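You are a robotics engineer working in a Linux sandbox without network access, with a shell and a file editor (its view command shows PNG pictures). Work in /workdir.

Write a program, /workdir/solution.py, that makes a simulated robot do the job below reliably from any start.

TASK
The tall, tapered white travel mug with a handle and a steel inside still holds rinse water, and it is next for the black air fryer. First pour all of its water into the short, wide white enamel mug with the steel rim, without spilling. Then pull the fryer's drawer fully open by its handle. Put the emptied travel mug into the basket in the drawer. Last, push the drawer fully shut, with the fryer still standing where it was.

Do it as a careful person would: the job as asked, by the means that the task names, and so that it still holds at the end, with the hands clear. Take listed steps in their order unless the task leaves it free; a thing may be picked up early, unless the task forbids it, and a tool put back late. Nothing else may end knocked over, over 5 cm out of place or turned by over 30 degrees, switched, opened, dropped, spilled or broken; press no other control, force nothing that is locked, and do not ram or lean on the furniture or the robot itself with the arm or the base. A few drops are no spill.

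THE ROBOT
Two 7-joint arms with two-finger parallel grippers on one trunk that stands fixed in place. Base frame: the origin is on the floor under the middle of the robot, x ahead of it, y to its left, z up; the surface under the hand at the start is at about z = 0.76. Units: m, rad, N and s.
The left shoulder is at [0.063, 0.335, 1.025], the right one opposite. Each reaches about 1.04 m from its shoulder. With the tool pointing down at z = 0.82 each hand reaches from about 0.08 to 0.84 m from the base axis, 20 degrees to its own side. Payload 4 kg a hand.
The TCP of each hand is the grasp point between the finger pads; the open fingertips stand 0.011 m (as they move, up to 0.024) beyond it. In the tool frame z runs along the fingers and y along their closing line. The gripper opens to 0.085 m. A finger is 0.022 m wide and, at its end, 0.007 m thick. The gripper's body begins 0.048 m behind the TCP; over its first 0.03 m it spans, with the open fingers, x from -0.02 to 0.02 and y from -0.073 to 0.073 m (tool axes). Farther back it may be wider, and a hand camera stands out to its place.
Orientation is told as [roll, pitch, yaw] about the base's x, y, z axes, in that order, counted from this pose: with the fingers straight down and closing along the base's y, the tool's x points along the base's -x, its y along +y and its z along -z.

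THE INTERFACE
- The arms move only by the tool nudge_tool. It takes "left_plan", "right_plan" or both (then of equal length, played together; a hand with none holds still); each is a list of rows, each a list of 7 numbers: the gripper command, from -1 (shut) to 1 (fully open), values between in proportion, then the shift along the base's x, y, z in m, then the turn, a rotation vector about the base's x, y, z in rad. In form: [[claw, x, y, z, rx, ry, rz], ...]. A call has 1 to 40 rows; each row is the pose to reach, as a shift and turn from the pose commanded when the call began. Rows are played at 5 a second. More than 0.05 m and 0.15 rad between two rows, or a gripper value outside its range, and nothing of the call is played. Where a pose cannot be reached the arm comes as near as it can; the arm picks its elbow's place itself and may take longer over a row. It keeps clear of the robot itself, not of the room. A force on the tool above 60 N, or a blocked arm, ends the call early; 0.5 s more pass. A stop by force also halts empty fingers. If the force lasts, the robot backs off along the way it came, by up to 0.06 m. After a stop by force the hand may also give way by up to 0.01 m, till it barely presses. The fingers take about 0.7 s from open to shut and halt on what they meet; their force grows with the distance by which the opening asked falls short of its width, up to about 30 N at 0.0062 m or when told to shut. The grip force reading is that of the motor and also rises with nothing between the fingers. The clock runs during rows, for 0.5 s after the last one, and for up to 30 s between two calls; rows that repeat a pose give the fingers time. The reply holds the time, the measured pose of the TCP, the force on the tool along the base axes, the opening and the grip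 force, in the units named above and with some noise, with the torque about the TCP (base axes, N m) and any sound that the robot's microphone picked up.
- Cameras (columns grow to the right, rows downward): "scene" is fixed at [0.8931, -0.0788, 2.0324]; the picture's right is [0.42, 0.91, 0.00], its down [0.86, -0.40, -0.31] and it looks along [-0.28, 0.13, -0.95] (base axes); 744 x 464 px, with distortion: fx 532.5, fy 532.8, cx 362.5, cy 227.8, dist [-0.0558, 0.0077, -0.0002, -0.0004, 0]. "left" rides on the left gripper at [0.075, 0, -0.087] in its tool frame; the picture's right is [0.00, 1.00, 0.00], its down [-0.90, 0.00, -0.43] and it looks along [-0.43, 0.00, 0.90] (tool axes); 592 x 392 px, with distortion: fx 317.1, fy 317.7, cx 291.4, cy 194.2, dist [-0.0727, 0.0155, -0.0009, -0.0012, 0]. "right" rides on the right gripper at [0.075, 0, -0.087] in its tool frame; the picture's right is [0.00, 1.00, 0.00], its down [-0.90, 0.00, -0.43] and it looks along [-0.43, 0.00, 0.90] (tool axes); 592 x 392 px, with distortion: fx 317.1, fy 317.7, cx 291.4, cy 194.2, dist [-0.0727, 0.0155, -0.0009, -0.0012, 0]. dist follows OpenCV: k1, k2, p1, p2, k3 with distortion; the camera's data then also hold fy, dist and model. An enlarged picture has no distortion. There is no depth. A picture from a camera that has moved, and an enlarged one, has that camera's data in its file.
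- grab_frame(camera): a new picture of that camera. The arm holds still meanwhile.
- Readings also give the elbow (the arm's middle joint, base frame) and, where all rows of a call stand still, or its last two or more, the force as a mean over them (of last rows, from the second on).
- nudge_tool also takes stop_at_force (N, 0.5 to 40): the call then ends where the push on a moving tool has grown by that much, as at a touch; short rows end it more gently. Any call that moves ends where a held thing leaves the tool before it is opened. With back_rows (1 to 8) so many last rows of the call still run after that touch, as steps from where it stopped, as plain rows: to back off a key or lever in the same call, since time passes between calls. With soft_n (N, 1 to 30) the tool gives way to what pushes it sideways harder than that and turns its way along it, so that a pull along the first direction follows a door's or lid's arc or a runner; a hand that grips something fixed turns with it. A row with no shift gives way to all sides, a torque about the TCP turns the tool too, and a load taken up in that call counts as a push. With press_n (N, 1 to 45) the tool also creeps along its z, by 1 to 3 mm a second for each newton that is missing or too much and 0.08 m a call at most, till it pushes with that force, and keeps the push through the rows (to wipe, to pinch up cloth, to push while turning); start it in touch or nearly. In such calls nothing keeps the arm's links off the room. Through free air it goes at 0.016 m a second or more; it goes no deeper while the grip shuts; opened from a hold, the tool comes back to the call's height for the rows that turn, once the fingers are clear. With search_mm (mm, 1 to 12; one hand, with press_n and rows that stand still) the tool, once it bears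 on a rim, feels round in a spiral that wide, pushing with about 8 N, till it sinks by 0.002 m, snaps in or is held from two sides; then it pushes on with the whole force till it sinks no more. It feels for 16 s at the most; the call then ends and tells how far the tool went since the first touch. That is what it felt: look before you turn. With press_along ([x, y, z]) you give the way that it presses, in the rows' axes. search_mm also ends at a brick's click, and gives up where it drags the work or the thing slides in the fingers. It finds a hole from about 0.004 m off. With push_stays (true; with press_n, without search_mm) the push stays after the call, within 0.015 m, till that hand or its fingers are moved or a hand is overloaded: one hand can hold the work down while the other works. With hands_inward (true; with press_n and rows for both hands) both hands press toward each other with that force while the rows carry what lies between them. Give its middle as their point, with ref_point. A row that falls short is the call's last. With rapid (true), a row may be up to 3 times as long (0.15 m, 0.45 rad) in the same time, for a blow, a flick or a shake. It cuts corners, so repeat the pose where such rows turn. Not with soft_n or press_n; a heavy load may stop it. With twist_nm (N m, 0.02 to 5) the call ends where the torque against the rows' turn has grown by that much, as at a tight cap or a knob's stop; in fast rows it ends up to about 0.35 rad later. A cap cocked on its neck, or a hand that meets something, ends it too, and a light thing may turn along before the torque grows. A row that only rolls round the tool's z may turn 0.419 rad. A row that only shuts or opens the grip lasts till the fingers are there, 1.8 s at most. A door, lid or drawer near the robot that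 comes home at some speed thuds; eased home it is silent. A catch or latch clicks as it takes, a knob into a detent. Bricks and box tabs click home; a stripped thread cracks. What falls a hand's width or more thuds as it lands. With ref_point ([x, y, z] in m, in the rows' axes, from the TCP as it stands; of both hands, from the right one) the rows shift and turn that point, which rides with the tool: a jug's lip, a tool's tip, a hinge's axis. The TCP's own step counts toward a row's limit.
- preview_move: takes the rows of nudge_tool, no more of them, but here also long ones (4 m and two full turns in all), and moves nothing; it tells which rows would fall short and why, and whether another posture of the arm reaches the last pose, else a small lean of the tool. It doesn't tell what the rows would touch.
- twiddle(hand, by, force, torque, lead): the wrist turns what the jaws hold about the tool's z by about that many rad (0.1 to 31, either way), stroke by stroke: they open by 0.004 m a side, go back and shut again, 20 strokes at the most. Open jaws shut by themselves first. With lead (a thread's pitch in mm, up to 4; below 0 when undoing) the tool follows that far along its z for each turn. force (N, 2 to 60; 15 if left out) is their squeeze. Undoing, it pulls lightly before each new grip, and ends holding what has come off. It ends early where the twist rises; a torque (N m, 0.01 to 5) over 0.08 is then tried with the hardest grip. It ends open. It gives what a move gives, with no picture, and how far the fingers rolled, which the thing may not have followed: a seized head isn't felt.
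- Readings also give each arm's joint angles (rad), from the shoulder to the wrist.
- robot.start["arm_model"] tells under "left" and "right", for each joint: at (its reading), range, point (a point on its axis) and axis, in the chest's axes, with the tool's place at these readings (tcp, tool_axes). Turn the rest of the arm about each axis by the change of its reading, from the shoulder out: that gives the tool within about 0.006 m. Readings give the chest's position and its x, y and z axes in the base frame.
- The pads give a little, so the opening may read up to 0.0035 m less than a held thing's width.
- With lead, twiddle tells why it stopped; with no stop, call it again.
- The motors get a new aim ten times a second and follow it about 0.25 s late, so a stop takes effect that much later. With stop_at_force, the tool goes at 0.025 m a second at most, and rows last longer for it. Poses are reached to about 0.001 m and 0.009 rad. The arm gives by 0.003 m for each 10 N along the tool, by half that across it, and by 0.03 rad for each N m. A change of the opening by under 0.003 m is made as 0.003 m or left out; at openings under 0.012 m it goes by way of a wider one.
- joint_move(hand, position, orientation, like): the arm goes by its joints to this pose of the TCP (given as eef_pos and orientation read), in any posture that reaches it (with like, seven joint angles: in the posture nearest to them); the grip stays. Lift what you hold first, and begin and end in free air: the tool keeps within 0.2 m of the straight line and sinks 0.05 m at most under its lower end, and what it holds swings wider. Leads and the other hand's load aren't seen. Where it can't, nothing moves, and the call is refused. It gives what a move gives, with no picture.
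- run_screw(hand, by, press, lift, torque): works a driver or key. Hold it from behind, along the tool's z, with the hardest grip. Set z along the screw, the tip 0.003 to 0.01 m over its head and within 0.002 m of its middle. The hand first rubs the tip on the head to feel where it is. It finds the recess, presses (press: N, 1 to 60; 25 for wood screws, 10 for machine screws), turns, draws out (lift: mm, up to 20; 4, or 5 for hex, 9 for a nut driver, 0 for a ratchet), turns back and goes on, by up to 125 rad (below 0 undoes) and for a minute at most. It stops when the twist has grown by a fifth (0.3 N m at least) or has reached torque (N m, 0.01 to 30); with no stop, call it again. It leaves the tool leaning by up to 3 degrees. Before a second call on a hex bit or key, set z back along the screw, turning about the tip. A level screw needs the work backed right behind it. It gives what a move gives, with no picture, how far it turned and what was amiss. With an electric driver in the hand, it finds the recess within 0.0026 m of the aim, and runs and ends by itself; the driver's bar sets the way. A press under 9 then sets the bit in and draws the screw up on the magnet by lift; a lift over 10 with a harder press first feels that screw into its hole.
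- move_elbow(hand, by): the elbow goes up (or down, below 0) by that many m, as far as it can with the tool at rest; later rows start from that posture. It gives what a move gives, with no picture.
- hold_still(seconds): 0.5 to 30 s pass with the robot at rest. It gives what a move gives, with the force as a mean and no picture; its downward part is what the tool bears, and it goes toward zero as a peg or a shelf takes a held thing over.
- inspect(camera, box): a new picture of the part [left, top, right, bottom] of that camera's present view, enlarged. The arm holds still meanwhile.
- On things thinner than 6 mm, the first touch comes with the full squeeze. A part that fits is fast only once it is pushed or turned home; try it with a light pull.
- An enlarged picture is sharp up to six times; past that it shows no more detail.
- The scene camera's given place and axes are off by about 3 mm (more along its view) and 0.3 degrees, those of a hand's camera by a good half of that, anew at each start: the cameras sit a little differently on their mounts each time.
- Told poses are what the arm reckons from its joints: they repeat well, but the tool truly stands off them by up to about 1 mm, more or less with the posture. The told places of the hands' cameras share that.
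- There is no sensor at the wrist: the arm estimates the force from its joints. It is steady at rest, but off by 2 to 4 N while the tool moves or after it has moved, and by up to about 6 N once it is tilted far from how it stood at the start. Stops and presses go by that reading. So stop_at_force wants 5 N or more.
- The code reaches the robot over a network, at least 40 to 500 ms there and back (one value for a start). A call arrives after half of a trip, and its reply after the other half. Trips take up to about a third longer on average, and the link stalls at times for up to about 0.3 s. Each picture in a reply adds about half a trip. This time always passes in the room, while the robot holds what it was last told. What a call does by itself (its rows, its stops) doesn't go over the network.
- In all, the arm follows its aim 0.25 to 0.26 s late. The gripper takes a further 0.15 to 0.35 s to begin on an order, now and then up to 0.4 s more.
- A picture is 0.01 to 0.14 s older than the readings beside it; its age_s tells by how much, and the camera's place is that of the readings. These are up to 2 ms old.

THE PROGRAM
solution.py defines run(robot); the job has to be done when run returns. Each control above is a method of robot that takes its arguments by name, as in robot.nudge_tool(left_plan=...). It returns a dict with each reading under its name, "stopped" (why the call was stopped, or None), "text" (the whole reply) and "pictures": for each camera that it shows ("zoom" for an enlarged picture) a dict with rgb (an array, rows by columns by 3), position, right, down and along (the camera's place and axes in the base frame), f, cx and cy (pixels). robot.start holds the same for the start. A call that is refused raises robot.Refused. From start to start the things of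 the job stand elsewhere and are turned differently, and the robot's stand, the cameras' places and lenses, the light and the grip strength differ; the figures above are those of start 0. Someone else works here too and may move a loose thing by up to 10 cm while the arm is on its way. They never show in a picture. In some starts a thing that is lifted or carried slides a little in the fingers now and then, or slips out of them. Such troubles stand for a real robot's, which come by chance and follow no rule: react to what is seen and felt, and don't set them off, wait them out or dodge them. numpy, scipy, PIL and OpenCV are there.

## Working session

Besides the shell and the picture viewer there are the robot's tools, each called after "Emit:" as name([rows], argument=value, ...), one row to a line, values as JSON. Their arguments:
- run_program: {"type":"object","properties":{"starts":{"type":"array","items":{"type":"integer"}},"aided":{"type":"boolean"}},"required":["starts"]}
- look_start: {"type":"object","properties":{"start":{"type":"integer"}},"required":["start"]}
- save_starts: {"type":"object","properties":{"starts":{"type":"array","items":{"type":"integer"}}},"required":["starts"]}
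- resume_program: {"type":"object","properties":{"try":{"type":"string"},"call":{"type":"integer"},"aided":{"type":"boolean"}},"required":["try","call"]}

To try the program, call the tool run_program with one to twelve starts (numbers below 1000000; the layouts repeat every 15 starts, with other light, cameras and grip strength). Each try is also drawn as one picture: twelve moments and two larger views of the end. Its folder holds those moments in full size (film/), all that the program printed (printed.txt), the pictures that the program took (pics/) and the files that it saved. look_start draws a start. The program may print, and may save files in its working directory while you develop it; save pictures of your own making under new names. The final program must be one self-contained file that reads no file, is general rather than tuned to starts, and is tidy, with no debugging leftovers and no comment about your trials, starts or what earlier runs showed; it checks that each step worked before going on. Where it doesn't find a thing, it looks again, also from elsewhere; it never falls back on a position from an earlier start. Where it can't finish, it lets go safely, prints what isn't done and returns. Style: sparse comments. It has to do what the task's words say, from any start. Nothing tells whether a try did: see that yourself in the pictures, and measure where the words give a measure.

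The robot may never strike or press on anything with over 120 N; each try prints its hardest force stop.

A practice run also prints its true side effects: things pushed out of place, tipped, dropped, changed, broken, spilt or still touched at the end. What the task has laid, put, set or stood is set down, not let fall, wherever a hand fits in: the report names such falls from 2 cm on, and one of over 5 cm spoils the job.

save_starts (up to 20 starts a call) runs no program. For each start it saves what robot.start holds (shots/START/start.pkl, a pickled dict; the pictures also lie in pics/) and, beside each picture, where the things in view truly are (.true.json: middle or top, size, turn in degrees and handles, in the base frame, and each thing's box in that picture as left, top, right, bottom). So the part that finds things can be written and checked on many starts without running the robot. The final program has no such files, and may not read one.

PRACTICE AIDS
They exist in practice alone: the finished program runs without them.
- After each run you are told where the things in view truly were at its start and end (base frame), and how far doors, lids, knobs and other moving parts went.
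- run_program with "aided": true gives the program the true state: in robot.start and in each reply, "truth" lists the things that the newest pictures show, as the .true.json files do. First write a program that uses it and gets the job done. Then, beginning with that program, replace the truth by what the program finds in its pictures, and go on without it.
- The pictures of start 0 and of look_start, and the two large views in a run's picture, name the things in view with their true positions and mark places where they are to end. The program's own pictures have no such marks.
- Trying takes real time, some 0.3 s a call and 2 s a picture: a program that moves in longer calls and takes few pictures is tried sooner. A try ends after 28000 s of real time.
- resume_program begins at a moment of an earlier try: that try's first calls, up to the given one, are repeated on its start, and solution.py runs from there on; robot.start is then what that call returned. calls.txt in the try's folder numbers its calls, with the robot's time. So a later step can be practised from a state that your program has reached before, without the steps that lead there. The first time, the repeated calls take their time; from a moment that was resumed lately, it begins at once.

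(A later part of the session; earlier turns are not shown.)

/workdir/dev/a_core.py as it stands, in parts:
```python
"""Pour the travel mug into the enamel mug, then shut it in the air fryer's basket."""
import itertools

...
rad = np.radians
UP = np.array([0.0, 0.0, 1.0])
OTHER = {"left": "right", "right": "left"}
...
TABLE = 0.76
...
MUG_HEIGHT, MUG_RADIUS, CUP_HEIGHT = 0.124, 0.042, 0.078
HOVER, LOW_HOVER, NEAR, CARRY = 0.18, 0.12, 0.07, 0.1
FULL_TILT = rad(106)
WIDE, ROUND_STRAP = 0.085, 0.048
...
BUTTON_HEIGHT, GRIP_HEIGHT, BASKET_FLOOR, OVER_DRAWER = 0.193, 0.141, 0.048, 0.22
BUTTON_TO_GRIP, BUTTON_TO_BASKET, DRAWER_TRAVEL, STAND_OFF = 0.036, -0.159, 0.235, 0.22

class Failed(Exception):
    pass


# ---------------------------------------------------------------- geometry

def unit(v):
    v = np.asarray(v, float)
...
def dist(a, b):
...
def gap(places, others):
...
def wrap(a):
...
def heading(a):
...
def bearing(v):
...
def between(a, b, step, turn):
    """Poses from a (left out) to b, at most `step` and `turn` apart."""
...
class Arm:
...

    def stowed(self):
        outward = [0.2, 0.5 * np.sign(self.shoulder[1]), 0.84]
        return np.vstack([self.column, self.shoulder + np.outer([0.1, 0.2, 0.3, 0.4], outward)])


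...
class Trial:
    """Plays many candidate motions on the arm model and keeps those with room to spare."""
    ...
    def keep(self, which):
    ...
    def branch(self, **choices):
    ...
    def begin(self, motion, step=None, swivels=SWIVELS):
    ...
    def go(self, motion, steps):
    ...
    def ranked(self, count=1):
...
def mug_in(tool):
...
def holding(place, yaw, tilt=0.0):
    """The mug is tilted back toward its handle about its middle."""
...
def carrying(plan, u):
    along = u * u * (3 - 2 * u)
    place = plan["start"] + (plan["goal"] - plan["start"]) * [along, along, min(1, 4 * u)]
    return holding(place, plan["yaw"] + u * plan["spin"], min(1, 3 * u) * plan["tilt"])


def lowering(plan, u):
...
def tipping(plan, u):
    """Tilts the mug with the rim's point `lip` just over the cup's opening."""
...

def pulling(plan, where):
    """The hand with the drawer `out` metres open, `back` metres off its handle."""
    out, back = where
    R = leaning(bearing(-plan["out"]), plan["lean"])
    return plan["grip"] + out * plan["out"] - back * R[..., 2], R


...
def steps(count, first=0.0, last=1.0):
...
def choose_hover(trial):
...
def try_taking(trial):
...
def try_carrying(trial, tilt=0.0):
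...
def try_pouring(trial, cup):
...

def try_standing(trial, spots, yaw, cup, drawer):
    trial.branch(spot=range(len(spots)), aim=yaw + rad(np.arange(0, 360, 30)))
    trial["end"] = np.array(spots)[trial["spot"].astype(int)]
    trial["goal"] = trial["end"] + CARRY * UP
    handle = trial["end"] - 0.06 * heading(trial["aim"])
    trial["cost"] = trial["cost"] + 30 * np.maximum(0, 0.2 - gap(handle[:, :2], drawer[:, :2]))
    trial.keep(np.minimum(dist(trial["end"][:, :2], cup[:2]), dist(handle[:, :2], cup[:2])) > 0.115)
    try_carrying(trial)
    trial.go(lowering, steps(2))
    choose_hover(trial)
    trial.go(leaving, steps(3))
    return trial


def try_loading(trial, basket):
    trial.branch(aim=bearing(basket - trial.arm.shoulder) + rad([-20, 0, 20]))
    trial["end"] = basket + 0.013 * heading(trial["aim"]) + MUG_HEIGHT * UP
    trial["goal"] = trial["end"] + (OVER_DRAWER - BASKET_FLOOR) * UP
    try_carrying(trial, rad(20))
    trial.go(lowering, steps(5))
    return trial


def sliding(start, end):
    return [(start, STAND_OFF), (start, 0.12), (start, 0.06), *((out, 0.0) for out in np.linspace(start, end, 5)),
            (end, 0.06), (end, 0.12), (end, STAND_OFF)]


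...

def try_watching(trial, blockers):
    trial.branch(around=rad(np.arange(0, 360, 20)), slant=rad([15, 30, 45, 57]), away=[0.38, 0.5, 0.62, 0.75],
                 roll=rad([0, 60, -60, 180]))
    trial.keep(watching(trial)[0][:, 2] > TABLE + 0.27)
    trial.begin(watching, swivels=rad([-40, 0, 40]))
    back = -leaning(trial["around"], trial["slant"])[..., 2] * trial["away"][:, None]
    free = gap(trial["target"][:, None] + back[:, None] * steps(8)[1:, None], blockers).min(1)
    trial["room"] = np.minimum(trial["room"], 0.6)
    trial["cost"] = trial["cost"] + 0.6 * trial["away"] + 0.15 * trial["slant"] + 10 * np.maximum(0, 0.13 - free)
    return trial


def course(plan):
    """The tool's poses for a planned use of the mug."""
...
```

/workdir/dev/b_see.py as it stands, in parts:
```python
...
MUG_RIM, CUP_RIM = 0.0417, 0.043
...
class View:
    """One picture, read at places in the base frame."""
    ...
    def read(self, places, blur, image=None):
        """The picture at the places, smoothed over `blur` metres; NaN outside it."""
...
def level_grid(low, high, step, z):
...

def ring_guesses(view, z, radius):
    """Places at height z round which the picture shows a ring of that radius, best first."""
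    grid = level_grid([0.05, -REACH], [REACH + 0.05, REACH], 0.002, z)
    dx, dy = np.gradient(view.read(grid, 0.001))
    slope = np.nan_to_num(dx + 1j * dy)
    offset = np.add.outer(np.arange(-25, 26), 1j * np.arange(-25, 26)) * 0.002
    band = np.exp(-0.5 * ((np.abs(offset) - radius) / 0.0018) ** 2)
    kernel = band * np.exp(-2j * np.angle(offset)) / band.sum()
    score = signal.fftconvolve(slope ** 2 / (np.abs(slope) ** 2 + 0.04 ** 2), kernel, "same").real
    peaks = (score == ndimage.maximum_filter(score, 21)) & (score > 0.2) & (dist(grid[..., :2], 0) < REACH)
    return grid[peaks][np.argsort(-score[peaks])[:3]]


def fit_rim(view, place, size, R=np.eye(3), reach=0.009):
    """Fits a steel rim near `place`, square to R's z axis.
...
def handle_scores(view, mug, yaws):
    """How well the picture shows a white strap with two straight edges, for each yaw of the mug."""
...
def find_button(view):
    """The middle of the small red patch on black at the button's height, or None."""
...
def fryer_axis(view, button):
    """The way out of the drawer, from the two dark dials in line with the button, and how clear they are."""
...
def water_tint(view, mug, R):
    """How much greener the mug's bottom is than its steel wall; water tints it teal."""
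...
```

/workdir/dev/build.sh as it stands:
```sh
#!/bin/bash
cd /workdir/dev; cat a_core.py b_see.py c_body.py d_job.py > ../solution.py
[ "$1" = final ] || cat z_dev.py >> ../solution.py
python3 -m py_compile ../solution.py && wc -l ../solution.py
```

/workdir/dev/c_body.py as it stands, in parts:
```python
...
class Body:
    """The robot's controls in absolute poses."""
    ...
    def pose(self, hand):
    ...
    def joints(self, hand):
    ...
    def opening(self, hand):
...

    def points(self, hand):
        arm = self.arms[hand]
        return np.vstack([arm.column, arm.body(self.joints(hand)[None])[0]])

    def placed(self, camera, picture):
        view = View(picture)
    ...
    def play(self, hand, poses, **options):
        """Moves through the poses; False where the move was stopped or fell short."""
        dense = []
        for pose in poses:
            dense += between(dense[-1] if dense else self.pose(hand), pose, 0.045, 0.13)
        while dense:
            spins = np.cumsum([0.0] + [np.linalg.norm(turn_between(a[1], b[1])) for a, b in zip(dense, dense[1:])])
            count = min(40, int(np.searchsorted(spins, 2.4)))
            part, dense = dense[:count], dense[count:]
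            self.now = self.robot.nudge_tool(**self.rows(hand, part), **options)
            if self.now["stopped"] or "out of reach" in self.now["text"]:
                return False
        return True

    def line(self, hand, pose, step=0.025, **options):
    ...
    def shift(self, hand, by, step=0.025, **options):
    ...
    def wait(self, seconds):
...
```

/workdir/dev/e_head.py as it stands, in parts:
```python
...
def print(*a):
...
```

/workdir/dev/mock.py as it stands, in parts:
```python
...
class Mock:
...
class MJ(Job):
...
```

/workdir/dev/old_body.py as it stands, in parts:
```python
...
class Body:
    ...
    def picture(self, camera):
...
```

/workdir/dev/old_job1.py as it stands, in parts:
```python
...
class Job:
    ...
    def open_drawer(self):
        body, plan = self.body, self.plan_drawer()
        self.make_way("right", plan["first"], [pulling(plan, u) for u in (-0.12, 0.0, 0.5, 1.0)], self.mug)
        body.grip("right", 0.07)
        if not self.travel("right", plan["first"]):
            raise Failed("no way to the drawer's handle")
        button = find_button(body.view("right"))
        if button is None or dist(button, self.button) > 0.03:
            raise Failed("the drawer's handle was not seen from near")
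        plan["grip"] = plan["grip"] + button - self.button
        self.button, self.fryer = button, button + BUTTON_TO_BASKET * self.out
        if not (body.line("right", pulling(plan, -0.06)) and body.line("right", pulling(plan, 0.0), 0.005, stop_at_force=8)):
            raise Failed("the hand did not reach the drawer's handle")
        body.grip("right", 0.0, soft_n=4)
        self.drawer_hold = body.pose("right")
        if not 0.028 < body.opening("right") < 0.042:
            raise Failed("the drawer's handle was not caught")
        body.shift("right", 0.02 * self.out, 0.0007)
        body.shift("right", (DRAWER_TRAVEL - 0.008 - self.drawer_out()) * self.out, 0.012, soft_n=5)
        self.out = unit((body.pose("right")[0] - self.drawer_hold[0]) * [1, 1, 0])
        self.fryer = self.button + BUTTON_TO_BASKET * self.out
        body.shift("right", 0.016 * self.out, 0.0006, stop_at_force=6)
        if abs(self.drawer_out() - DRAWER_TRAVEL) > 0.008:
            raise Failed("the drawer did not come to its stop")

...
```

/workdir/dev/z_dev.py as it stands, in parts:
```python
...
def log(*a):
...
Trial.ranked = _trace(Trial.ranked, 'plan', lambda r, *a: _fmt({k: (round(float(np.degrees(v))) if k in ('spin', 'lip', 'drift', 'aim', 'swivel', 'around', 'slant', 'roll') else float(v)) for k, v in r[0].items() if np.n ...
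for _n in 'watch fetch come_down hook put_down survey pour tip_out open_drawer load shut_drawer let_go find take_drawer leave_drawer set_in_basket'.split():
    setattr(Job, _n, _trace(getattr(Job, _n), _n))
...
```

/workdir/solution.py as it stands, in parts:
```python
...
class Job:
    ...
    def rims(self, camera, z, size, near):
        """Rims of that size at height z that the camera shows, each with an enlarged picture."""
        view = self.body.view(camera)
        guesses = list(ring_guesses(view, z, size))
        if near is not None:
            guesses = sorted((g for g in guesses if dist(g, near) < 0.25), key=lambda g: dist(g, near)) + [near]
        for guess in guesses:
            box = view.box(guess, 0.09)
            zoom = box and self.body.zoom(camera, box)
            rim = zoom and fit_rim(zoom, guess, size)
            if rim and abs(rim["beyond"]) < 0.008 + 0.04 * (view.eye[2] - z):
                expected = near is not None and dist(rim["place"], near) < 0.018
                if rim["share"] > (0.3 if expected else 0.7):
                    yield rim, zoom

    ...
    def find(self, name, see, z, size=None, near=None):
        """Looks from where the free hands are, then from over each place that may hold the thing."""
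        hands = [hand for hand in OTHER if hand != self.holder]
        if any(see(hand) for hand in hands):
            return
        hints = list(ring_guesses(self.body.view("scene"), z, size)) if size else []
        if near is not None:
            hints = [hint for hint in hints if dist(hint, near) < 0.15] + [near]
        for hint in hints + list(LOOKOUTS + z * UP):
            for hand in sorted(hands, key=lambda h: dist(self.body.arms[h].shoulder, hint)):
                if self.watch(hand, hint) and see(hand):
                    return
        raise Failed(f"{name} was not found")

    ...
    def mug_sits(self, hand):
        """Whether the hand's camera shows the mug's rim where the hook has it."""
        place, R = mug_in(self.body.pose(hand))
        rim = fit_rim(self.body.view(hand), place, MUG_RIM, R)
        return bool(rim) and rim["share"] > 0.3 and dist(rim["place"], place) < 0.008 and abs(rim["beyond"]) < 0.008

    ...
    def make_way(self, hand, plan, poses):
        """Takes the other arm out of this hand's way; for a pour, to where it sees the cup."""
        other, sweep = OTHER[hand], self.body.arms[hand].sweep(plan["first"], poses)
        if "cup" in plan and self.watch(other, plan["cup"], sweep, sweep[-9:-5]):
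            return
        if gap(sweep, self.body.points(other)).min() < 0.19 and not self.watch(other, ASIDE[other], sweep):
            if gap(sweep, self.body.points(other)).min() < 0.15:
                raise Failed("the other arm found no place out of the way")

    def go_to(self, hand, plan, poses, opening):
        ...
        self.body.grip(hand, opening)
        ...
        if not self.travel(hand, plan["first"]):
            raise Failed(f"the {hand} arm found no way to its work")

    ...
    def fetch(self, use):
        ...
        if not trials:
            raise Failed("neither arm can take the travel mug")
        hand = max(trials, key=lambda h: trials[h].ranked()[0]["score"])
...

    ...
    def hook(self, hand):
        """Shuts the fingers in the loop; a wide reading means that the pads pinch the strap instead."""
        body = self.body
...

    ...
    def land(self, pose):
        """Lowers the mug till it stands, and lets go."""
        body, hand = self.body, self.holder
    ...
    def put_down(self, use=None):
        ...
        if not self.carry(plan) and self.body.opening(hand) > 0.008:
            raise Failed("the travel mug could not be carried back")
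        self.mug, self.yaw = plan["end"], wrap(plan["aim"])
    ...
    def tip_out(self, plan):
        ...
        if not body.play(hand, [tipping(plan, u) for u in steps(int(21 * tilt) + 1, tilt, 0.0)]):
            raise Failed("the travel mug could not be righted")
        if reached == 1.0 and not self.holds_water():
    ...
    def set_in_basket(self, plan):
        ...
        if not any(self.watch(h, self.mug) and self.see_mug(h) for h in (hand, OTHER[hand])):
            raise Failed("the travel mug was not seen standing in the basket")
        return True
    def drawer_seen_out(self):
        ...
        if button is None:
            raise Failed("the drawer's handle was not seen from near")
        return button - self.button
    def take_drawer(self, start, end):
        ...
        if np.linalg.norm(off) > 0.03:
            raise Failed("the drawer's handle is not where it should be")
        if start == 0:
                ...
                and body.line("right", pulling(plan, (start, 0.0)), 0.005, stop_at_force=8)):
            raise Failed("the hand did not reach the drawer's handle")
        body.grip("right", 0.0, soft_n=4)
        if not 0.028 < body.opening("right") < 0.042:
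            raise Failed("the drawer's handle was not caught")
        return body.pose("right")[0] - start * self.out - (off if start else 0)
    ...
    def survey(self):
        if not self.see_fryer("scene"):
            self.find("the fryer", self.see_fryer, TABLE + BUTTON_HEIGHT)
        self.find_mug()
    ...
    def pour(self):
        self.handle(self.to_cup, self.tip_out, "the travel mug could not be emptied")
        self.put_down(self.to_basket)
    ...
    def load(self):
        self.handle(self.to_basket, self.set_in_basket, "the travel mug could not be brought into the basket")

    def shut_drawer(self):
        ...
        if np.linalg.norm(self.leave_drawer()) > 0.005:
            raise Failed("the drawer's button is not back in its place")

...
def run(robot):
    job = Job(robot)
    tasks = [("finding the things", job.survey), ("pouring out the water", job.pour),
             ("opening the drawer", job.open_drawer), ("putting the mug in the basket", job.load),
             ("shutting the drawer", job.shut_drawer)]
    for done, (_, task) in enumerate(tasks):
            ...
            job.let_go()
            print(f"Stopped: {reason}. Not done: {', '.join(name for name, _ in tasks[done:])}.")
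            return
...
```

```bash
cd /workdir; python3 - <<'E'
import glob,re
for d in sorted(glob.glob('runs/0[12][1789]_start*')):
    if d[5:8] not in('017','018','021'): continue
    T=open(d+'/log.txt').read()
    o=[]
    for m in re.finditer(r'([^\n]*)\n< hook True.*?(?=> come_down|\Z)',T,re.S):
        w=[round(float(x)*1e4) for x in re.findall(r' w (\S+)',m.group(0)) if float(x)<.02]
        o.append(' '.join(map(str,w[:9])))
    print(d[5:],o)
E
grep -n -B8 -A3 'left the tool' runs/018_start8/log.txt runs/018_start10/log.txt | cut -c1-250
```

```text
017_start1 ['130 130 130 130 130 130 130 130 130', '130 130 130 130 130 130 130']
017_start2 ['129 129 129 129 129 129 129 129 129', '129 129 129 129 129 129 129']
017_start3 ['128 128 128 128 128 128 128 128 128', '128 128 128 128 128 128 128']
017_start4 ['129 129 129 129 129 129 129 129 129', '129 129 129 129 129 129 129']
017_start5 ['128 128 128 128 128 128 128 128 128', '128 128 128 128 128 128 128']
017_start6 ['128 128 128 128 128 128 128 128 128', '128 128 128 128 128 128 128']
017_start7 ['127 127 127 127 127 127 127 127 127', '127 127 137 137 137 137 137']
018_start10 ['127 125 127 127 127 127 127 125 125', '125 132 0']
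018_start11 []
018_start8 ['129 129 129 129 129 129 129 129 129', '129 129 129 0']
018_start9 ['128 128 128 128 128 128 128 128 128', '128 128 128 128 128 128 128']
021_start10 ['127 127 127 127 127 127 125 127 127', '127 127 127 127 127 127 127']
021_start11 ['129 129 136 136 136 136 136 136 136', '129 129 129 129 129 129 129']
021_start12 ['128 128 128 128 128 128 128 128 128', '128 128 128 128 128 128 128']
021_start13 ['130 122 130 130 130 130 130 130 130', '130 130 130 130 130 130 130']
021_start14 ['129 129 129 129 129 129 129 129 129', '129 129 129 129 129 129 129']
021_start8 ['129 129 129 129 129 129 129 129 129', '129 129 136 136 136 136 136']
runs/018_start8/log.txt-165-< fit {place=[0.4133, 0.1234, 0.8989] beyond=0.002 share=0.667 shine=0.568} 0.0s
runs/018_start8/log.txt-166-< tint 0.012 0.0s
runs/018_start8/log.txt-167-  # 87 157.3 nudge left [0.4602, 0.1494, 0.9473] F [1.4, -0.3, -3.4] w 0.0129  
runs/018_start8/log.txt-168-< fetch True 0.5s
runs/018_start8/log.txt-169-  # 88 grab left ((t [0.4117, 0.1215, 0.984] -2.635 0) (e [0.2819, -0.2506, 0.838] -0.471 0))
runs/018_start8/log.txt-170-< fit {place=[0.4134, 0.1235, 0.9842] beyond=0.002 share=0.683 shine=0.592} 0.0s
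runs/018_start8/log.txt-171-< tint 0.011 0.0s
runs/018_start8/log.txt-172-< plan {yaw=-2.637 room=1.000 cost=0.074 aim=-45 turns=0.000 tilt=0.349 spin=106 score=0.926} 0.0s
runs/018_start8/log.txt:173:  # 89 159.1 nudge left [0.4826, 0.1567, 1.026] F [-0.7, 0.6, -1.0] w 0.0 stopped in row 5 (left hand): the held thing left the tool; the commanded pose is now the measured one ['heard: thud', 'stopped in row 5 (left hand)
runs/018_start8/log.txt-174-  # 90 160.7 nudge left [0.4826, 0.1564, 1.0263] F [-1.0, 0.8, -0.5] w 0.0401  
runs/018_start8/log.txt-175-  # 91 161.6 nudge left [0.4828, 0.1564, 1.0163] F [-0.8, 1.4, 1.4] w 0.0401  
runs/018_start8/log.txt-176-  # 92 grab left ((t [0.4645, 0.0208, 0.854] 2.548 82) (e [0.2819, -0.2506, 0.838] -0.471 0))
--
runs/018_start10/log.txt-178-< come_down True 0.3s
runs/018_start10/log.txt-179-> hook right
runs/018_start10/log.txt-180-  # 99 179.6 nudge right [0.4796, 0.1285, 0.8476] F [0.8, 0.6, -0.4] w 0.0125  
runs/018_start10/log.txt-181-< hook True 0.0s
runs/018_start10/log.txt-182-  # 100 181.7 nudge right [0.4799, 0.1285, 0.8621] F [0.7, 0.2, -1.4] w 0.0132  
runs/018_start10/log.txt-183-  # 101 grab right ((t [0.5118, 0.1765, 0.898] 0.977 2) (e [0.2863, -0.1355, 0.838] -0.175 0))
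runs/018_start10/log.txt-184-< fit {place=[0.5121, 0.1724, 0.8989] beyond=-0.002 share=0.650 shine=0.611} 0.0s
runs/018_start10/log.txt-185-< tint 0.009 0.0s
runs/018_start10/log.txt:186:  # 102 184.1 nudge right [0.48, 0.1284, 0.9485] F [0.5, 1.5, -0.8] w 0.0 stopped in row 8 (right hand): the held thing left the tool; the commanded pose is now the measured one ['stopped in row 8 (right hand): the held t
runs/018_start10/log.txt-187-< fetch True 0.8s
runs/018_start10/log.txt-188-  # 103 185.3 nudge right [0.4799, 0.1284, 0.9486] F [0.4, 1.6, -0.8] w 0.0401  
runs/018_start10/log.txt-189-  # 104 187.8 nudge right [0.4797, 0.1282, 1.0257] F [-0.4, 0.4, -1.6] w 0.0401  
```

```bash
cd /workdir/dev; mkdir -p bak1; cp a_core.py b_see.py c_body.py d_job.py z_dev.py mock.py bak1/
python3 - <<'E'
import re
def sub(f,a,b):
    s=open(f).read(); assert s.count(a)==1,(f,a,s.count(a)); open(f,'w').write(s.replace(a,b))
f='a_core.py'
sub(f,'''class Failed(Exception):
    pass
''','''class Failed(Exception):
    pass


class Slipped(Failed):
    pass
''')
sub(f,'''    along = u * u * (3 - 2 * u)
    place = plan["start"] + (plan["goal"] - plan["start"]) * [along, along, min(1, 4 * u)]
''','''    along, way = u * u * (3 - 2 * u), plan["goal"] - plan["start"]
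    place = plan["start"] + way * np.where(way > 0, [along, along, min(1, 4 * u)], [along, along, max(0, 4 * u - 3)])
''')
s=open(f).read()
a=s.index('def try_standing'); b=s.index('def try_loading')
s=s[:a]+'''def keep_apart(trial, place, yaw, things, least):
    mug = np.stack([place, place - 0.06 * heading(yaw)])
    trial.keep(gap(mug[..., :2], things[:, :2]).min(0) > least)


def try_standing(trial, spots, cup, drawer):
    trial.branch(spot=range(len(spots)), aim=rad(np.arange(0, 360, 30)))
    trial["end"] = spots[trial["spot"].astype(int)]
    trial["goal"] = trial["end"] + CARRY * UP
    trial["cost"] = trial["cost"] + 0.02 * trial["spot"]
    keep_apart(trial, trial["end"], trial["aim"], cup[None], 0.14)
    keep_apart(trial, trial["end"], trial["aim"], drawer, 0.22)
    try_carrying(trial)
    trial.go(lowering, steps(2))
    choose_hover(trial)
    trial.go(leaving, steps(3))
    return trial


'''+s[b:]
a=s.index('def sliding'); b=s.index('def try_watching')
s=s[:a]+'''def try_pulling(trial):
    trial.branch(lean=rad([45, 50, 55, 60]))
    trial["cost"] = trial["cost"] + np.abs(trial["lean"] - rad(55))
    trial.begin(pulling, PULL[0])
    trial.go(pulling, PULL)
    return trial


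'''+s[b:]
open(f,'w').write(s)
sub(f,'''def pulling(plan, where):''','''PULL = [(0.0, STAND_OFF), (0.0, 0.12), (0.0, 0.06), *((out, 0.0) for out in np.linspace(0, DRAWER_TRAVEL, 5))]


def pulling(plan, where):''')
f='c_body.py'
sub(f,'''            if self.now["stopped"] or "out of reach"''','''            if self.claw[hand] == -1 and self.opening(hand) < 0.004:
                raise Slipped(f"the {hand} hand lost its hold")
            if self.now["stopped"] or "out of reach"''')
f='b_see.py'
sub(f,'''def ring_guesses(''','''def find_clutter(view):
    """The places at the table's height that do not show bare table."""
    grid = level_grid([0.0, -0.8], [0.9, 0.8], 0.003, TABLE)
    fine, broad = view.read(grid, 0.003), view.read(grid, 0.012)
    bare = (np.abs(fine - broad) < 0.06) & (fine > np.nanpercentile(fine, 70) - 0.5)
    return grid[~bare][:, :2]


def open_spots(clutter):
    """A few places for the mug with bare table all round, the roomiest first."""
    grid = level_grid([0.3, -0.3], [0.56, 0.36], 0.01, TABLE + MUG_HEIGHT).reshape(-1, 3)
    room, spots = gap(grid[:, :2], clutter), []
    while room.max() > 0.085 and len(spots) < 5:
        spots.append(grid[room.argmax()])
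        room[dist(grid, spots[-1]) < 0.1] = 0
    return spots


def ring_guesses(''')
E
cat > d_job.py <<'E'


# ---------------------------------------------------------------- the job

LOOKOUTS = np.array([[0.4, 0.0, 0.0], [0.4, -0.3, 0.0], [0.4, 0.3, 0.0], [0.7, -0.2, 0.0], [0.7, 0.2, 0.0]])
ASIDE = {"left": np.array([0.45, 0.5, TABLE]), "right": np.array([0.45, -0.5, TABLE])}
TRIES = 7


class Job:
    def __init__(self, robot):
        self.body = Body(robot)
        self.mug = self.yaw = self.cup = self.button = self.out = self.clutter = self.spots = None
        self.fryer = np.full(3, np.inf)
        self.holder = None
        self.shut = None  # while the right hand is at the drawer: its place with the drawer shut
        self.emptied = self.loaded = self.cup_hidden = False

    def busy(self, hand):
        return hand == self.holder or hand == "right" and self.shut is not None

    def basket(self):
        return np.append((self.fryer + DRAWER_TRAVEL * self.out)[:2], TABLE + BASKET_FLOOR)

    def drawer(self):
        return self.basket() + np.outer([0.0, 0.08], self.out)

    # ---- looking

    def rims(self, camera, z, size, near):
        """Rims of that size at height z that the camera shows, each with an enlarged picture."""
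        view = self.body.view(camera)
        guesses = list(ring_guesses(view, z, size))
        if near is not None:
            guesses = sorted((g for g in guesses if dist(g, near) < 0.25), key=lambda g: dist(g, near)) + [near]
        for guess in guesses:
            box = view.box(guess, 0.09)
            zoom = box and self.body.zoom(camera, box)
            rim = zoom and fit_rim(zoom, guess, size)
            if rim and abs(rim["beyond"]) < 0.008 + 0.04 * (view.eye[2] - z):
                expected = near is not None and dist(rim["place"], near) < 0.018
                if rim["share"] > (0.3 if expected else 0.7):
                    yield rim, zoom

    def see_mug(self, camera):
        z = TABLE + MUG_HEIGHT if self.mug is None else self.mug[2]
        yaws = rad(np.arange(-180, 180))
        for rim, zoom in self.rims(camera, z, MUG_RIM, self.mug):
            scores = handle_scores(zoom, rim["place"], yaws)
            yaw = yaws[ndimage.gaussian_filter1d(scores, 1.5, mode="wrap").argmax()]
            rival = scores[np.abs(wrap(yaws - yaw)) > 0.4].max()
            if rim["shine"] > 0.2 and scores.max() > max(0.4, 1.3 * rival):
                self.mug, self.yaw = rim["place"], yaw
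                return True
        return False

    def cup_seen_by(self, camera):
        rims = self.rims(camera, TABLE + CUP_HEIGHT, CUP_RIM, self.cup)
        return next((rim["place"] for rim, _ in rims if rim["shine"] < 0.2), None)

    def see_cup(self, camera):
        place = self.cup_seen_by(camera)
        if place is not None:
            self.cup = place
        return place is not None

    def see_fryer(self, camera):
        view = self.body.view(camera)
        button = find_button(view)
        if button is None:
            return False
        out, clearness = fryer_axis(view, button)
        if clearness > 0.3:
            self.place_fryer(button, out)
        return clearness > 0.3

    def place_fryer(self, button, out):
        self.button, self.out, self.fryer = button, out, button + BUTTON_TO_BASKET * out

    def find(self, name, see, z, size=None, near=None):
        """Looks from where the free hands are, then from over each place that may hold the thing."""
        hands = [hand for hand in OTHER if not self.busy(hand)]
        if any(see(hand) for hand in hands):
            return
        hints = list(ring_guesses(self.body.view("scene"), z, size)) if size else []
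        if near is not None:
            hints = [hint for hint in hints if dist(hint, near) < 0.15] + [near]
        for hint in hints + list(LOOKOUTS + z * UP):
            for hand in sorted(hands, key=lambda h: dist(self.body.arms[h].shoulder, hint)):
                if self.watch(hand, hint) and see(hand):
                    return
        raise Failed(f"{name} was not found")

    def find_mug(self):
        self.find("the travel mug", self.see_mug, TABLE + MUG_HEIGHT, MUG_RIM, self.mug)

    def find_cup(self):
        self.find("the enamel mug", self.see_cup, TABLE + CUP_HEIGHT, CUP_RIM, self.cup)

    def mug_sits(self, hand):
        """Whether the hand's camera shows the mug's rim where the hook has it."""
        place, R = mug_in(self.body.pose(hand))
        rim = fit_rim(self.body.view(hand), place, MUG_RIM, R)
        return bool(rim) and rim["share"] > 0.3 and dist(rim["place"], place) < 0.008 and abs(rim["beyond"]) < 0.008

    def holds_water(self):
        return water_tint(self.body.view(self.holder), *mug_in(self.body.pose(self.holder))) > 0.025

    # ---- planning and keeping the arms apart

    def trial(self, hand, others=None, **known):
        if others is None:
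            other = OTHER[hand]
            others = self.occupied(other) if self.busy(other) else self.body.arms[other].stowed()
        return Trial(self.body.arms[hand], others, self.fryer, **known)

    def trial_in_hand(self):
        place, R = mug_in(self.body.pose(self.holder))
        q = self.body.joints(self.holder)
        return self.trial(self.holder, start=place, yaw=bearing(R[:, 0]), q=q, first=q)

    def plan_pull(self):
        grip = self.button + BUTTON_TO_GRIP * self.out + (GRIP_HEIGHT - BUTTON_HEIGHT) * UP
        trial = self.trial("right", self.body.arms["left"].stowed(), grip=grip, out=self.out)
        return try_pulling(trial).ranked()[0]

    def use(self, trial):
        return try_loading(trial, self.basket()) if self.emptied else try_pouring(trial, self.cup)

    def ways(self, stands=None, onward=True):
        """For each arm that can, its ways to take the mug from the stands (place, yaw), `onward` to its next use."""
        stands = np.array([[*self.mug, self.yaw]]) if stands is None else stands
        loading, others, trials = onward and self.emptied, None, {}
        if loading and self.shut is None:
            others = self.body.arms["right"].points(self.plan_pull()["q"])
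        for hand in ["left"] if loading else OTHER:
            trial = self.trial(hand, others)
            trial.branch(stand=range(len(stands)))
            chosen = stands[trial["stand"].astype(int)]
            trial["place"], trial["yaw"] = chosen[:, :3], chosen[:, 3]
            with contextlib.suppress(Failed):
                if loading:
                    keep_apart(trial, trial["place"], trial["yaw"], self.drawer(), 0.2)
                trials[hand] = self.use(try_taking(trial)) if onward else try_taking(trial)
        return trials

    def occupied(self, hand):
        points = self.body.arms[hand].points(self.body.joints(hand))
        if hand == self.holder:
            points = np.vstack([points, mug_in(self.body.pose(hand))[0] - 0.06 * UP])
        return points

    def travel(self, hand, q):
        return self.body.travel(hand, q, self.occupied(OTHER[hand]), self.fryer)

    def watch(self, hand, target, sweep=(), blockers=None):
        """Aims a free hand's camera at the target from outside the other arm's sweep."""
        if self.busy(hand):
            return False
        others = self.occupied(OTHER[hand])
        trial = self.trial(hand, np.vstack([others, *sweep]), target=target)
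        try:
            try_watching(trial, others if blockers is None else np.vstack(blockers))
        except Failed:
            return False
        trial["cost"] = trial["cost"] + 0.05 * np.abs(trial["q"] - self.body.joints(hand)).sum(1)
        return any(self.travel(hand, plan["q"]) for plan in trial.ranked(6))

    def make_way(self, hand, plan, poses):
        """Takes the other arm out of this hand's way; for a pour, to where it sees the cup."""
        other, sweep = OTHER[hand], self.body.arms[hand].sweep(plan["first"], poses)
        if "cup" in plan and self.watch(other, plan["cup"], sweep, sweep[-9:-5]):
            return
        if gap(sweep, self.occupied(other)).min() < 0.19 and not self.watch(other, ASIDE[other], sweep):
            if gap(sweep, self.occupied(other)).min() < 0.14:
                raise Failed("the other arm found no place out of the way")

    def go_to(self, hand, plan, poses, opening):
        self.make_way(hand, plan, poses)
        self.body.grip(hand, opening)
        if self.travel(hand, plan["first"]):
            return
        other = OTHER[hand]
        self.watch(other, ASIDE[other], self.body.arms[hand].sweep(plan["first"], poses))
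        if not self.travel(hand, plan["first"]):
            raise Failed(f"the {hand} arm found no way to its work")

    # ---- handling the mug

    def fetch(self, trials):
        """Lifts the mug by the best of the ways."""
        hand = max(trials, key=lambda h: trials[h].ranked()[0]["score"])
        plan = trials[hand].ranked()[0]
        self.go_to(hand, plan, course(plan), ROUND_STRAP)
        if self.come_down(hand, plan) and self.hook(hand):
            self.holder = hand
            if self.body.shift(hand, 0.015 * UP, 0.004) and self.mug_sits(hand):
                self.body.shift(hand, (CARRY - 0.015) * UP, 0.012)
                return True
            self.land(holding(self.mug, self.yaw))
        self.leave_mug(hand, plan["hover"])
        return False

    def come_down(self, hand, plan):
        for rise, step in ((NEAR, 0.02), (0.0, 0.005)):
            if not self.see_mug(hand):
                return False
            if dist(self.mug, plan["place"]) > 0.02 or abs(wrap(self.yaw - plan["yaw"])) > 0.25:
                return False
            if not self.body.line(hand, holding(self.mug + rise * UP, self.yaw), step, stop_at_force=8):
                return False
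        return self.mug_sits(hand)

    def hook(self, hand):
        """Shuts the fingers in the loop; a wide reading means that the pads pinch the strap instead."""
        body = self.body
        for _ in range(3):
            body.grip(hand, 0.0)
            if body.opening(hand) < 0.0152:
                return body.opening(hand) > 0.008
            body.grip(hand, 0.03)
            body.shift(hand, 0.0025 * heading(self.yaw))
        return False

    def carry(self, plan, back=False):
        count = int(max(8, dist(plan["start"], plan["goal"]) / 0.015, abs(plan["spin"]) / 0.08))
        return self.body.play(self.holder, [carrying(plan, 1 - u if back else u) for u in steps(count)])

    def land(self, pose, opening=ROUND_STRAP):
        """Lowers the mug till it stands, and lets go."""
        body, hand = self.body, self.holder
        if body.line(hand, (pose[0] + 0.008 * UP, pose[1]), 0.005, stop_at_force=8):
            body.shift(hand, -0.014 * UP, 0.002, stop_at_force=6)
        body.grip(hand, opening)
        self.holder = None

    def leave_mug(self, hand, hover):
        self.body.grip(hand, ROUND_STRAP)
        self.body.shift(hand, (TABLE + MUG_HEIGHT + hover - mug_in(self.body.pose(hand))[0][2]) * UP, 0.015)
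        if not self.see_mug(hand):
            self.find_mug()

    def put_down(self):
        """Stands the mug on bare table, placed and turned to suit its next use."""
        hand = self.holder
        trial = try_standing(self.trial_in_hand(), self.spots, self.cup, self.drawer())
        stands, which = np.unique(np.column_stack([trial["end"], trial["aim"]]), axis=0, return_inverse=True)
        worth = np.full(len(stands), -3.0)
        for later in self.ways(stands).values():
            np.maximum.at(worth, later["stand"].astype(int), later["room"] - later["cost"])
        trial["cost"] = trial["cost"] - worth[which.ravel()]
        plan = trial.ranked()[0]
        self.make_way(hand, plan, course(plan))
        if not self.carry(plan):
            raise Failed("the travel mug could not be carried back")
        self.body.line(hand, lowering(plan, 0.6), 0.015)
        self.land(lowering(plan, 1.0))
        self.mug, self.yaw = plan["end"], wrap(plan["aim"])
        self.leave_mug(hand, plan["hover"])

    def stand_anew(self):
        if self.shut is not None:
            self.shut_drawer()
        trials = self.ways(onward=False)
        if not trials:
            raise Failed("neither arm can take the travel mug")
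        if self.fetch(trials):
            self.put_down()

    def bring(self, finish):
        """One attempt to bring the mug to its next use and `finish` that."""
        if not self.holder:
            trials = self.ways()
            if not trials:
                self.stand_anew()
            if not (trials and self.fetch(trials)):
                return False
        try:
            plan = self.use(self.trial_in_hand()).ranked()[0] if self.mug_sits(self.holder) else None
        except Failed:
            plan = None
        if plan is None:
            self.put_down()
            return False
        self.make_way(self.holder, plan, course(plan))
        return self.carry(plan) and self.mug_sits(self.holder) and finish(plan)

    def after_slip(self):
        hand, self.holder = self.holder, None
        self.mug = np.append(mug_in(self.body.pose(hand))[0][:2], TABLE + MUG_HEIGHT)
        self.body.grip(hand, ROUND_STRAP)
        self.body.shift(hand, 0.05 * UP)
        self.find_mug()

    def keep_at(self, attempt, trouble):
        for _ in range(TRIES):
            try:
                if attempt():
                    return
            except Slipped:
                if not self.holder:
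                    raise
                self.after_slip()
        raise Failed(trouble)

    # ---- pouring

    def cup_stays(self):
        for camera in (OTHER[self.holder], "scene"):
            place = self.cup_seen_by(camera)
            if place is not None:
                return dist(place, self.cup) < 0.018
        return self.cup_hidden

    def tip_out(self, plan):
        body, hand = self.body, self.holder
        reached = 0.0
        for until, rows in ((0.36, 12), (0.7, 22), (1.0, 20)):
            if reached < 0.5 and not self.cup_stays():
                break
            if not body.play(hand, [tipping(plan, u) for u in steps(rows, reached, until)]):
                break
            reached = until
        else:
            body.wait(3.0)
            self.emptied = True
        tilt = np.arccos(np.clip(mug_in(body.pose(hand))[1][2, 2], -1, 1)) / FULL_TILT
        if not body.play(hand, [tipping(plan, u) for u in steps(int(21 * tilt) + 1, tilt, 0.0)]):
            raise Failed("the travel mug could not be righted")
        self.emptied = self.emptied and not self.holds_water()
        if not self.emptied:
            self.carry(plan, back=True)
            self.find_cup()
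            self.cup_hidden = dist(self.cup, plan["cup"]) < 0.018
        return self.emptied

    # ---- the drawer

    def stand_ready(self):
        if self.holder:
            self.put_down()
        if self.ways():
            return True
        self.stand_anew()
        return False

    def set_in_basket(self, plan):
        body, hand = self.body, self.holder
        if not body.play(hand, [lowering(plan, u) for u in steps(30, 0.0, 0.92)], stop_at_force=8):
            body.line(hand, lowering(plan, 0.0), 0.015)
            self.put_down()
            return False
        self.land(lowering(plan, 1.0))
        body.play(hand, [lowering(plan, u) for u in steps(12, 1.0, 0.0)])
        self.mug = plan["end"]
        if not (self.watch(hand, self.mug) and self.see_mug(hand)):
            raise Failed("the travel mug was not seen standing in the basket")
        return True

    def button_shift(self):
        button = find_button(self.body.view("right"))
        if button is None:
            raise Failed("the drawer's handle was not seen from near")
        return button - self.button

    def take_drawer(self):
        body, plan = self.body, self.plan_pull()
        self.go_to("right", plan, [pulling(plan, where) for where in PULL], 0.07)
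        body.line("right", pulling(plan, (0.0, 0.12)))
        off = self.button_shift()
        if np.linalg.norm(off) > 0.03:
            raise Failed("the drawer's handle is not where it should be")
        self.place_fryer(self.button + off, self.out)
        self.shut = plan["grip"] = plan["grip"] + off
        if not (body.line("right", pulling(plan, (0.0, 0.06)))
                and body.line("right", pulling(plan, (0.0, 0.0)), 0.005, stop_at_force=8)):
            raise Failed("the hand did not reach the drawer's handle")
        body.grip("right", 0.0, soft_n=4)
        if not 0.028 < body.opening("right") < 0.042:
            raise Failed("the drawer's handle was not caught")
        self.shut = body.pose("right")[0]

    def slide(self, to, step, **options):
        """Moves the held drawer to `to` metres open; gives how far the hand then is from shut."""
        body = self.body
        body.shift("right", (to - (body.pose("right")[0] - self.shut) @ self.out) * self.out, step, **options)
        return (body.pose("right")[0] - self.shut) * [1, 1, 0]

    def leave_drawer(self):
        self.shut = None
        self.body.grip("right", 0.07)
        self.body.shift("right", -0.12 * self.body.pose("right")[1][:, 2])

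    # ---- the steps

    def survey(self):
        clutter = find_clutter(self.body.view("scene"))
        if not self.see_fryer("scene"):
            self.find("the fryer", self.see_fryer, TABLE + BUTTON_HEIGHT)
        self.find_mug()
        self.find_cup()
        self.clutter = clutter
        self.spots = np.array([self.mug, *open_spots(clutter)])

    def pour(self):
        self.keep_at(lambda: self.emptied or self.bring(self.tip_out), "the travel mug could not be emptied")

    def open_drawer(self):
        """The hand stays on the handle: the fryer would rock under a loaded, open drawer."""
        self.keep_at(self.stand_ready, "the travel mug could not be stood ready")
        self.take_drawer()
        self.slide(0.02, 0.0007)
        self.place_fryer(self.button, unit(self.slide(DRAWER_TRAVEL - 0.008, 0.012, soft_n=5)))
        if abs(self.slide(DRAWER_TRAVEL + 0.008, 0.0006, stop_at_force=6) @ self.out - DRAWER_TRAVEL) > 0.009:
            raise Failed("the drawer did not come to its stop")

    def load(self):
        def attempt():
            if self.shut is None:
                self.open_drawer()
            return self.loaded or self.bring(self.set_in_basket)

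        self.keep_at(attempt, "the travel mug could not be brought into the basket")

    def shut_drawer(self):
        body = self.body
        p, R = body.pose("right")
        self.make_way("right", dict(first=body.joints("right")),
                      between((p, R), (self.shut, R), 0.06, 1.0) + [(self.shut - 0.12 * R[:, 2], R)])
        self.slide(0.008, 0.012, soft_n=5)
        for to in (0.004, 0.001, -0.001, -0.002):
            self.slide(to, 0.001)
        self.leave_drawer()
        if np.linalg.norm(self.button_shift()) > 0.005:
            raise Failed("the drawer's button is not back in its place")
        body.shift("right", (0.12 - STAND_OFF) * R[:, 2])

    def let_go(self):
        with contextlib.suppress(Failed, self.body.robot.Refused):
            if self.holder:
                self.put_down()
        if self.shut is not None:
            self.leave_drawer()


def run(robot):
    job = Job(robot)
    tasks = [("finding the things", job.survey), ("pouring out the water", job.pour),
             ("opening the drawer", job.open_drawer), ("putting the mug in the basket", job.load),
             ("shutting the drawer", job.shut_drawer)]
    for done, (_, task) in enumerate(tasks):
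        try:
            task()
        except (Failed, robot.Refused) as reason:
            print(f"Stopped: {reason}. Not done: {', '.join(name for name, _ in tasks[done:])}.")
            job.let_go()
            return
    print("Done.")
E
python3 - <<'E'
def sub(f,a,b):
    s=open(f).read(); assert s.count(a)==1,(f,a,s.count(a)); open(f,'w').write(s.replace(a,b))
sub('a_core.py','import itertools','import contextlib\nimport itertools')
sub('a_core.py','''    def stowed(self):''','''    def points(self, q):
        return np.vstack([self.column, self.body(q[None])[0]])

    def stowed(self):''')
sub('c_body.py','''    def points(self, hand):
        arm = self.arms[hand]
        return np.vstack([arm.column, arm.body(self.joints(hand)[None])[0]])

''','')
sub('z_dev.py',"take_drawer leave_drawer set_in_basket","take_drawer leave_drawer set_in_basket stand_anew after_slip")
sub('mock.py',"Job=MJ;","mount_error=lambda *a:np.zeros(3)\n_fc=find_clutter\ndef find_clutter(m):\n    t=level_grid([0,-.8],[.9,.8],.01,0).reshape(-1,3)[:,:2]; o=m.off[:2]\n    return t[(t[:,0]<.245+o[0])|(dist(t,o+[.59,-.01])<.05)|(t[:,0]>.66+o[0])|(t[:,1]>.48+o[1])|(dist(t,m.mug[:2])<.08)|(dist(t,m.cup[:2])<.08)]\nJob=MJ;")
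E
cat > /tmp/t_sp.py <<'E'
import pickle
for f in ('a_core','b_see'): exec(open(f'/workdir/dev/{f}.py').read())
ims=[]
for i in range(15):
    st=pickle.load(open(f'/workdir/shots/{i}/start.pkl','rb')); v=View(st['pictures']['scene'])
    c=find_clutter(v); sp=open_spots(c); print(i,[(*s[:2].round(2).tolist(),round(float(gap(s[:2],c)),2)) for s in sp])
E
python3 /tmp/t_sp.py; export OMP_NUM_THREADS=1; time python3 mock.py 0 20
```

```text
0 [(0.56, -0.17, 0.19), (0.45, -0.07, 0.18), (0.56, -0.27, 0.16), (0.46, 0.35, 0.14), (0.56, 0.2, 0.14)]
1 [(0.52, -0.29, 0.19), (0.39, 0.33, 0.18), (0.42, -0.3, 0.16), (0.5, 0.16, 0.15), (0.44, 0.24, 0.14)]
2 [(0.51, -0.27, 0.18), (0.48, 0.11, 0.16), (0.42, 0.32, 0.15), (0.42, 0.03, 0.15), (0.41, -0.3, 0.14)]
3 [(0.55, -0.2, 0.15), (0.46, -0.1, 0.12), (0.4, 0.35, 0.12), (0.56, -0.3, 0.1), (0.3, 0.35, 0.09)]
4 [(0.56, -0.3, 0.19), (0.46, 0.22, 0.19), (0.45, 0.34, 0.18), (0.54, 0.16, 0.16), (0.56, -0.2, 0.14)]
5 [(0.41, 0.23, 0.18), (0.4, 0.33, 0.18), (0.48, 0.15, 0.16), (0.47, -0.16, 0.15), (0.56, -0.21, 0.15)]
6 [(0.54, -0.2, 0.22), (0.46, -0.13, 0.19), (0.51, -0.3, 0.16), (0.42, 0.35, 0.16), (0.56, -0.1, 0.13)]
7 [(0.43, 0.2, 0.2), (0.54, -0.25, 0.18), (0.4, 0.3, 0.18), (0.41, 0.1, 0.16), (0.53, -0.15, 0.15)]
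8 [(0.52, -0.29, 0.19), (0.4, 0.35, 0.17), (0.49, -0.19, 0.17), (0.42, -0.09, 0.15), (0.56, 0.17, 0.11)]
9 [(0.53, -0.3, 0.17), (0.38, 0.03, 0.16), (0.45, 0.32, 0.12), (0.5, -0.2, 0.12), (0.39, 0.13, 0.11)]
10 [(0.49, -0.29, 0.21), (0.38, 0.35, 0.16), (0.49, -0.19, 0.16), (0.39, -0.3, 0.14), (0.42, -0.02, 0.13)]
11 [(0.51, -0.27, 0.24), (0.5, 0.15, 0.18), (0.49, -0.17, 0.17), (0.45, 0.35, 0.17), (0.41, -0.26, 0.16)]
12 [(0.46, 0.2, 0.17), (0.42, 0.35, 0.15), (0.56, -0.13, 0.12), (0.56, 0.19, 0.12), (0.38, 0.14, 0.12)]
13 [(0.43, 0.16, 0.19), (0.52, -0.3, 0.18), (0.39, 0.33, 0.17), (0.56, -0.2, 0.13), (0.42, -0.28, 0.13)]
14 [(0.44, 0.35, 0.17), (0.51, 0.2, 0.16), (0.45, 0.03, 0.14), (0.5, -0.08, 0.13), (0.56, -0.16, 0.1)]
9 the travel mug could not be stood ready. Not done: opening the drawer ([0.39, 0.02], 150, [0.45, -0.22], [0.0, -0.1], '') [] near 0.24
14 the travel mug could not be stood ready. Not done: opening the drawer ([0.41, 0.06], 17, [0.47, -0.25], [0.0, -0.1], 'mug1') ['mug->[0.33 0.05]'] near 0.19
bad 2 of 20 travel 12.3 nocup 1 short 0 takes>2 3
real	0m55.090s
user	1m42.887s
sys	0m2.197s
```

```bash
cd /workdir/dev; cat t_m.py; export OMP_NUM_THREADS=1; cat > /tmp/t_w.py <<'E'
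import sys
sys.argv=['x']
exec(open('/workdir/dev/mock.py').read().split("if __name__")[0])
for seed in (9,0,1,3):
    m=Mock(seed); j=Job(m); j.survey(); j.emptied=True
    print(seed,m.off,j.plan_pull()['room'], j.plan_pull()['swivel'], j.body.arms['right'].points(j.plan_pull()['q'])[[6,10,14,15]].round(2).tolist())
    G=level_grid([.28,-.2],[.6,.41],.05,.884)
    st=np.array([[*p,y] for p in G.reshape(-1,3) for y in rad(np.arange(0,360,30))])
    w=j.ways(st); worth=np.full(len(st),-1.)
    if w: t=w['left']; np.maximum.at(worth,t['stand'].astype(int),t['room'])
    W=worth.reshape(G.shape[0],G.shape[1],12)
    print('     ',G[0,:,1].round(2))
    for i in range(G.shape[0]): print('%.2f'%G[i,0,0],' '.join('%2d/%d'%((W[i,k]>0).sum(),max(0,W[i,k].max()*9)) for k in range(G.shape[1])))
E
python3 /tmp/t_w.py
```

```text
import sys, traceback
import mock
orig=mock.Trial.keep
def keep(self,which):
    try: orig(self,which)
    except mock.Failed:
        print([f.name for f in traceback.extract_stack()][-7:-1]); raise
mock.Trial.keep=keep
o=mock.Job.put_down
def pd(self,use=None):
    print('put_down',self.holder,self.body.joints(self.holder).round(2),self.spots,self.cup); return o(self,use)
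mock.Job.put_down=pd
mock.print=print
print(mock.one(int(sys.argv[1])))
9 [ 0.  -0.1  0. ] 1.0 0.0 [[0.38, -0.42, 1.29], [0.61, -0.45, 1.08], [0.71, -0.22, 0.9], [0.7, -0.24, 1.01]]
      [-0.2  -0.15 -0.1  -0.05 -0.    0.05  0.1   0.15  0.2   0.25  0.3   0.35
  0.4 ]
0.28  0/0  0/0  0/0  0/0  0/0  0/0  0/0  0/0  0/0  0/0  0/0  0/0  0/0
0.33  0/0  0/0  0/0  0/0  0/0  0/0  0/0  0/0  0/0  0/0  0/0  0/0  0/0
0.38  0/0  0/0  0/0  0/0  0/0  0/0  0/0  0/0  0/0  0/0  0/0  0/0  0/0
0.43  0/0  0/0  0/0  0/0  0/0  0/0  0/0  0/0  0/0  0/0  0/0  0/0  0/0
0.48  0/0  0/0  0/0  0/0  0/0  0/0  0/0  0/0  0/0  0/0  0/0  0/0  0/0
0.53  0/0  0/0  0/0  0/0  0/0  0/0  0/0  0/0  0/0  0/0  0/0  0/0  0/0
0.58  0/0  0/0  0/0  0/0  0/0  0/0  0/0  0/0  0/0  0/0  0/0  0/0  0/0
0 [-0.05 -0.05  0.  ] 1.0 0.0 [[0.36, -0.39, 1.32], [0.56, -0.4, 1.08], [0.66, -0.17, 0.9], [0.65, -0.19, 1.01]]
      [-0.2  -0.15 -0.1  -0.05 -0.    0.05  0.1   0.15  0.2   0.25  0.3   0.35
  0.4 ]
0.28  7/8  9/9 10/9 12/9 12/9 12/9 10/9  9/9  9/9  8/9  7/9  7/9  8/9
0.33  7/7  9/9 10/9 12/9 12/9 12/9 12/9 11/9 10/9 10/9  9/9  9/9  9/9
0.38  7/5  8/8  9/9 11/9 12/9 12/9 12/9 12/9 12/9 12/9 11/9 11/9 12/9
0.43  6/4  7/7  9/9 10/9 11/9 12/9 12/9 12/9 12/9 12/9 12/9 12/9 12/9
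0.48  4/0  6/3  6/6  8/9  8/9 11/9 11/9 12/9 12/9 12/9 12/9 12/9 12/9
0.53  0/0  0/0  0/0  0/0  0/0  7/9  8/9 10/9 12/9 11/9 11/9 11/9 12/9
0.58  0/0  0/0  0/0  0/0  0/0  0/0  0/0  7/9  8/9 10/9  9/9 10/9 10/9
1 [ 0.   -0.05  0.  ] 1.0 0.0 [[0.38, -0.39, 1.29], [0.61, -0.4, 1.08], [0.71, -0.17, 0.9], [0.7, -0.19, 1.01]]
      [-0.2  -0.15 -0.1  -0.05 -0.    0.05  0.1   0.15  0.2   0.25  0.3   0.35
  0.4 ]
0.28  7/6  9/6 11/6 12/6 12/6 12/6 10/6  9/6  9/6  8/6  7/6  7/6  8/6
0.33  7/6  9/6 11/6 12/6 12/6 12/6 12/6 11/6 10/6 10/6  9/6  9/6  9/6
0.38  7/6  8/6 10/6 11/6 12/6 12/6 12/6 12/6 12/6 12/6 11/6 11/6 12/6
0.43  6/5  8/6  9/6 10/6 11/6 11/6 11/6 12/6 12/6 12/6 12/6 12/6 12/6
0.48  5/4  7/6  8/6 10/6 10/6 11/6 11/6 11/6 12/6 12/6 12/6 12/6 12/6
0.53  4/0  6/3  6/6  7/6  8/6  9/6 10/6 10/6 10/6 11/6 11/6 11/6 12/6
0.58  0/0  0/0  0/0  0/0  0/0  7/6  8/6  9/6 10/6 10/6 11/6 11/6 10/6
3 [-0.05  0.    0.  ] 1.0 0.0 [[0.36, -0.37, 1.32], [0.56, -0.35, 1.08], [0.66, -0.12, 0.9], [0.65, -0.14, 1.01]]
      [-0.2  -0.15 -0.1  -0.05 -0.    0.05  0.1   0.15  0.2   0.25  0.3   0.35
  0.4 ]
0.28  7/6  9/8 11/9 12/9 12/9 12/9 10/9  9/9  9/9  8/9  7/9  7/9  8/9
0.33  7/5  9/7 10/9 11/9 12/9 12/9 12/9 11/9 10/9  9/9  9/9  9/9  9/9
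0.38  6/3  8/6 10/8 11/9 12/9 12/9 12/9 12/9 12/9 12/9 11/9 11/9 12/9
0.43  5/1  7/4  8/7 10/9 11/9 12/9 12/9 12/9 12/9 12/9 12/9 12/9 12/9
0.48  0/0  4/0  7/3  7/6  8/9  8/9 11/9 12/9 12/9 12/9 12/9 12/9 12/9
0.53  0/0  0/0  0/0  0/0  0/0  0/0  7/9  8/9 10/9 12/9 11/9 11/9 12/9
0.58  0/0  0/0  0/0  0/0  0/0  0/0  0/0  0/0  7/9  8/9 10/9  9/9 10/9
```

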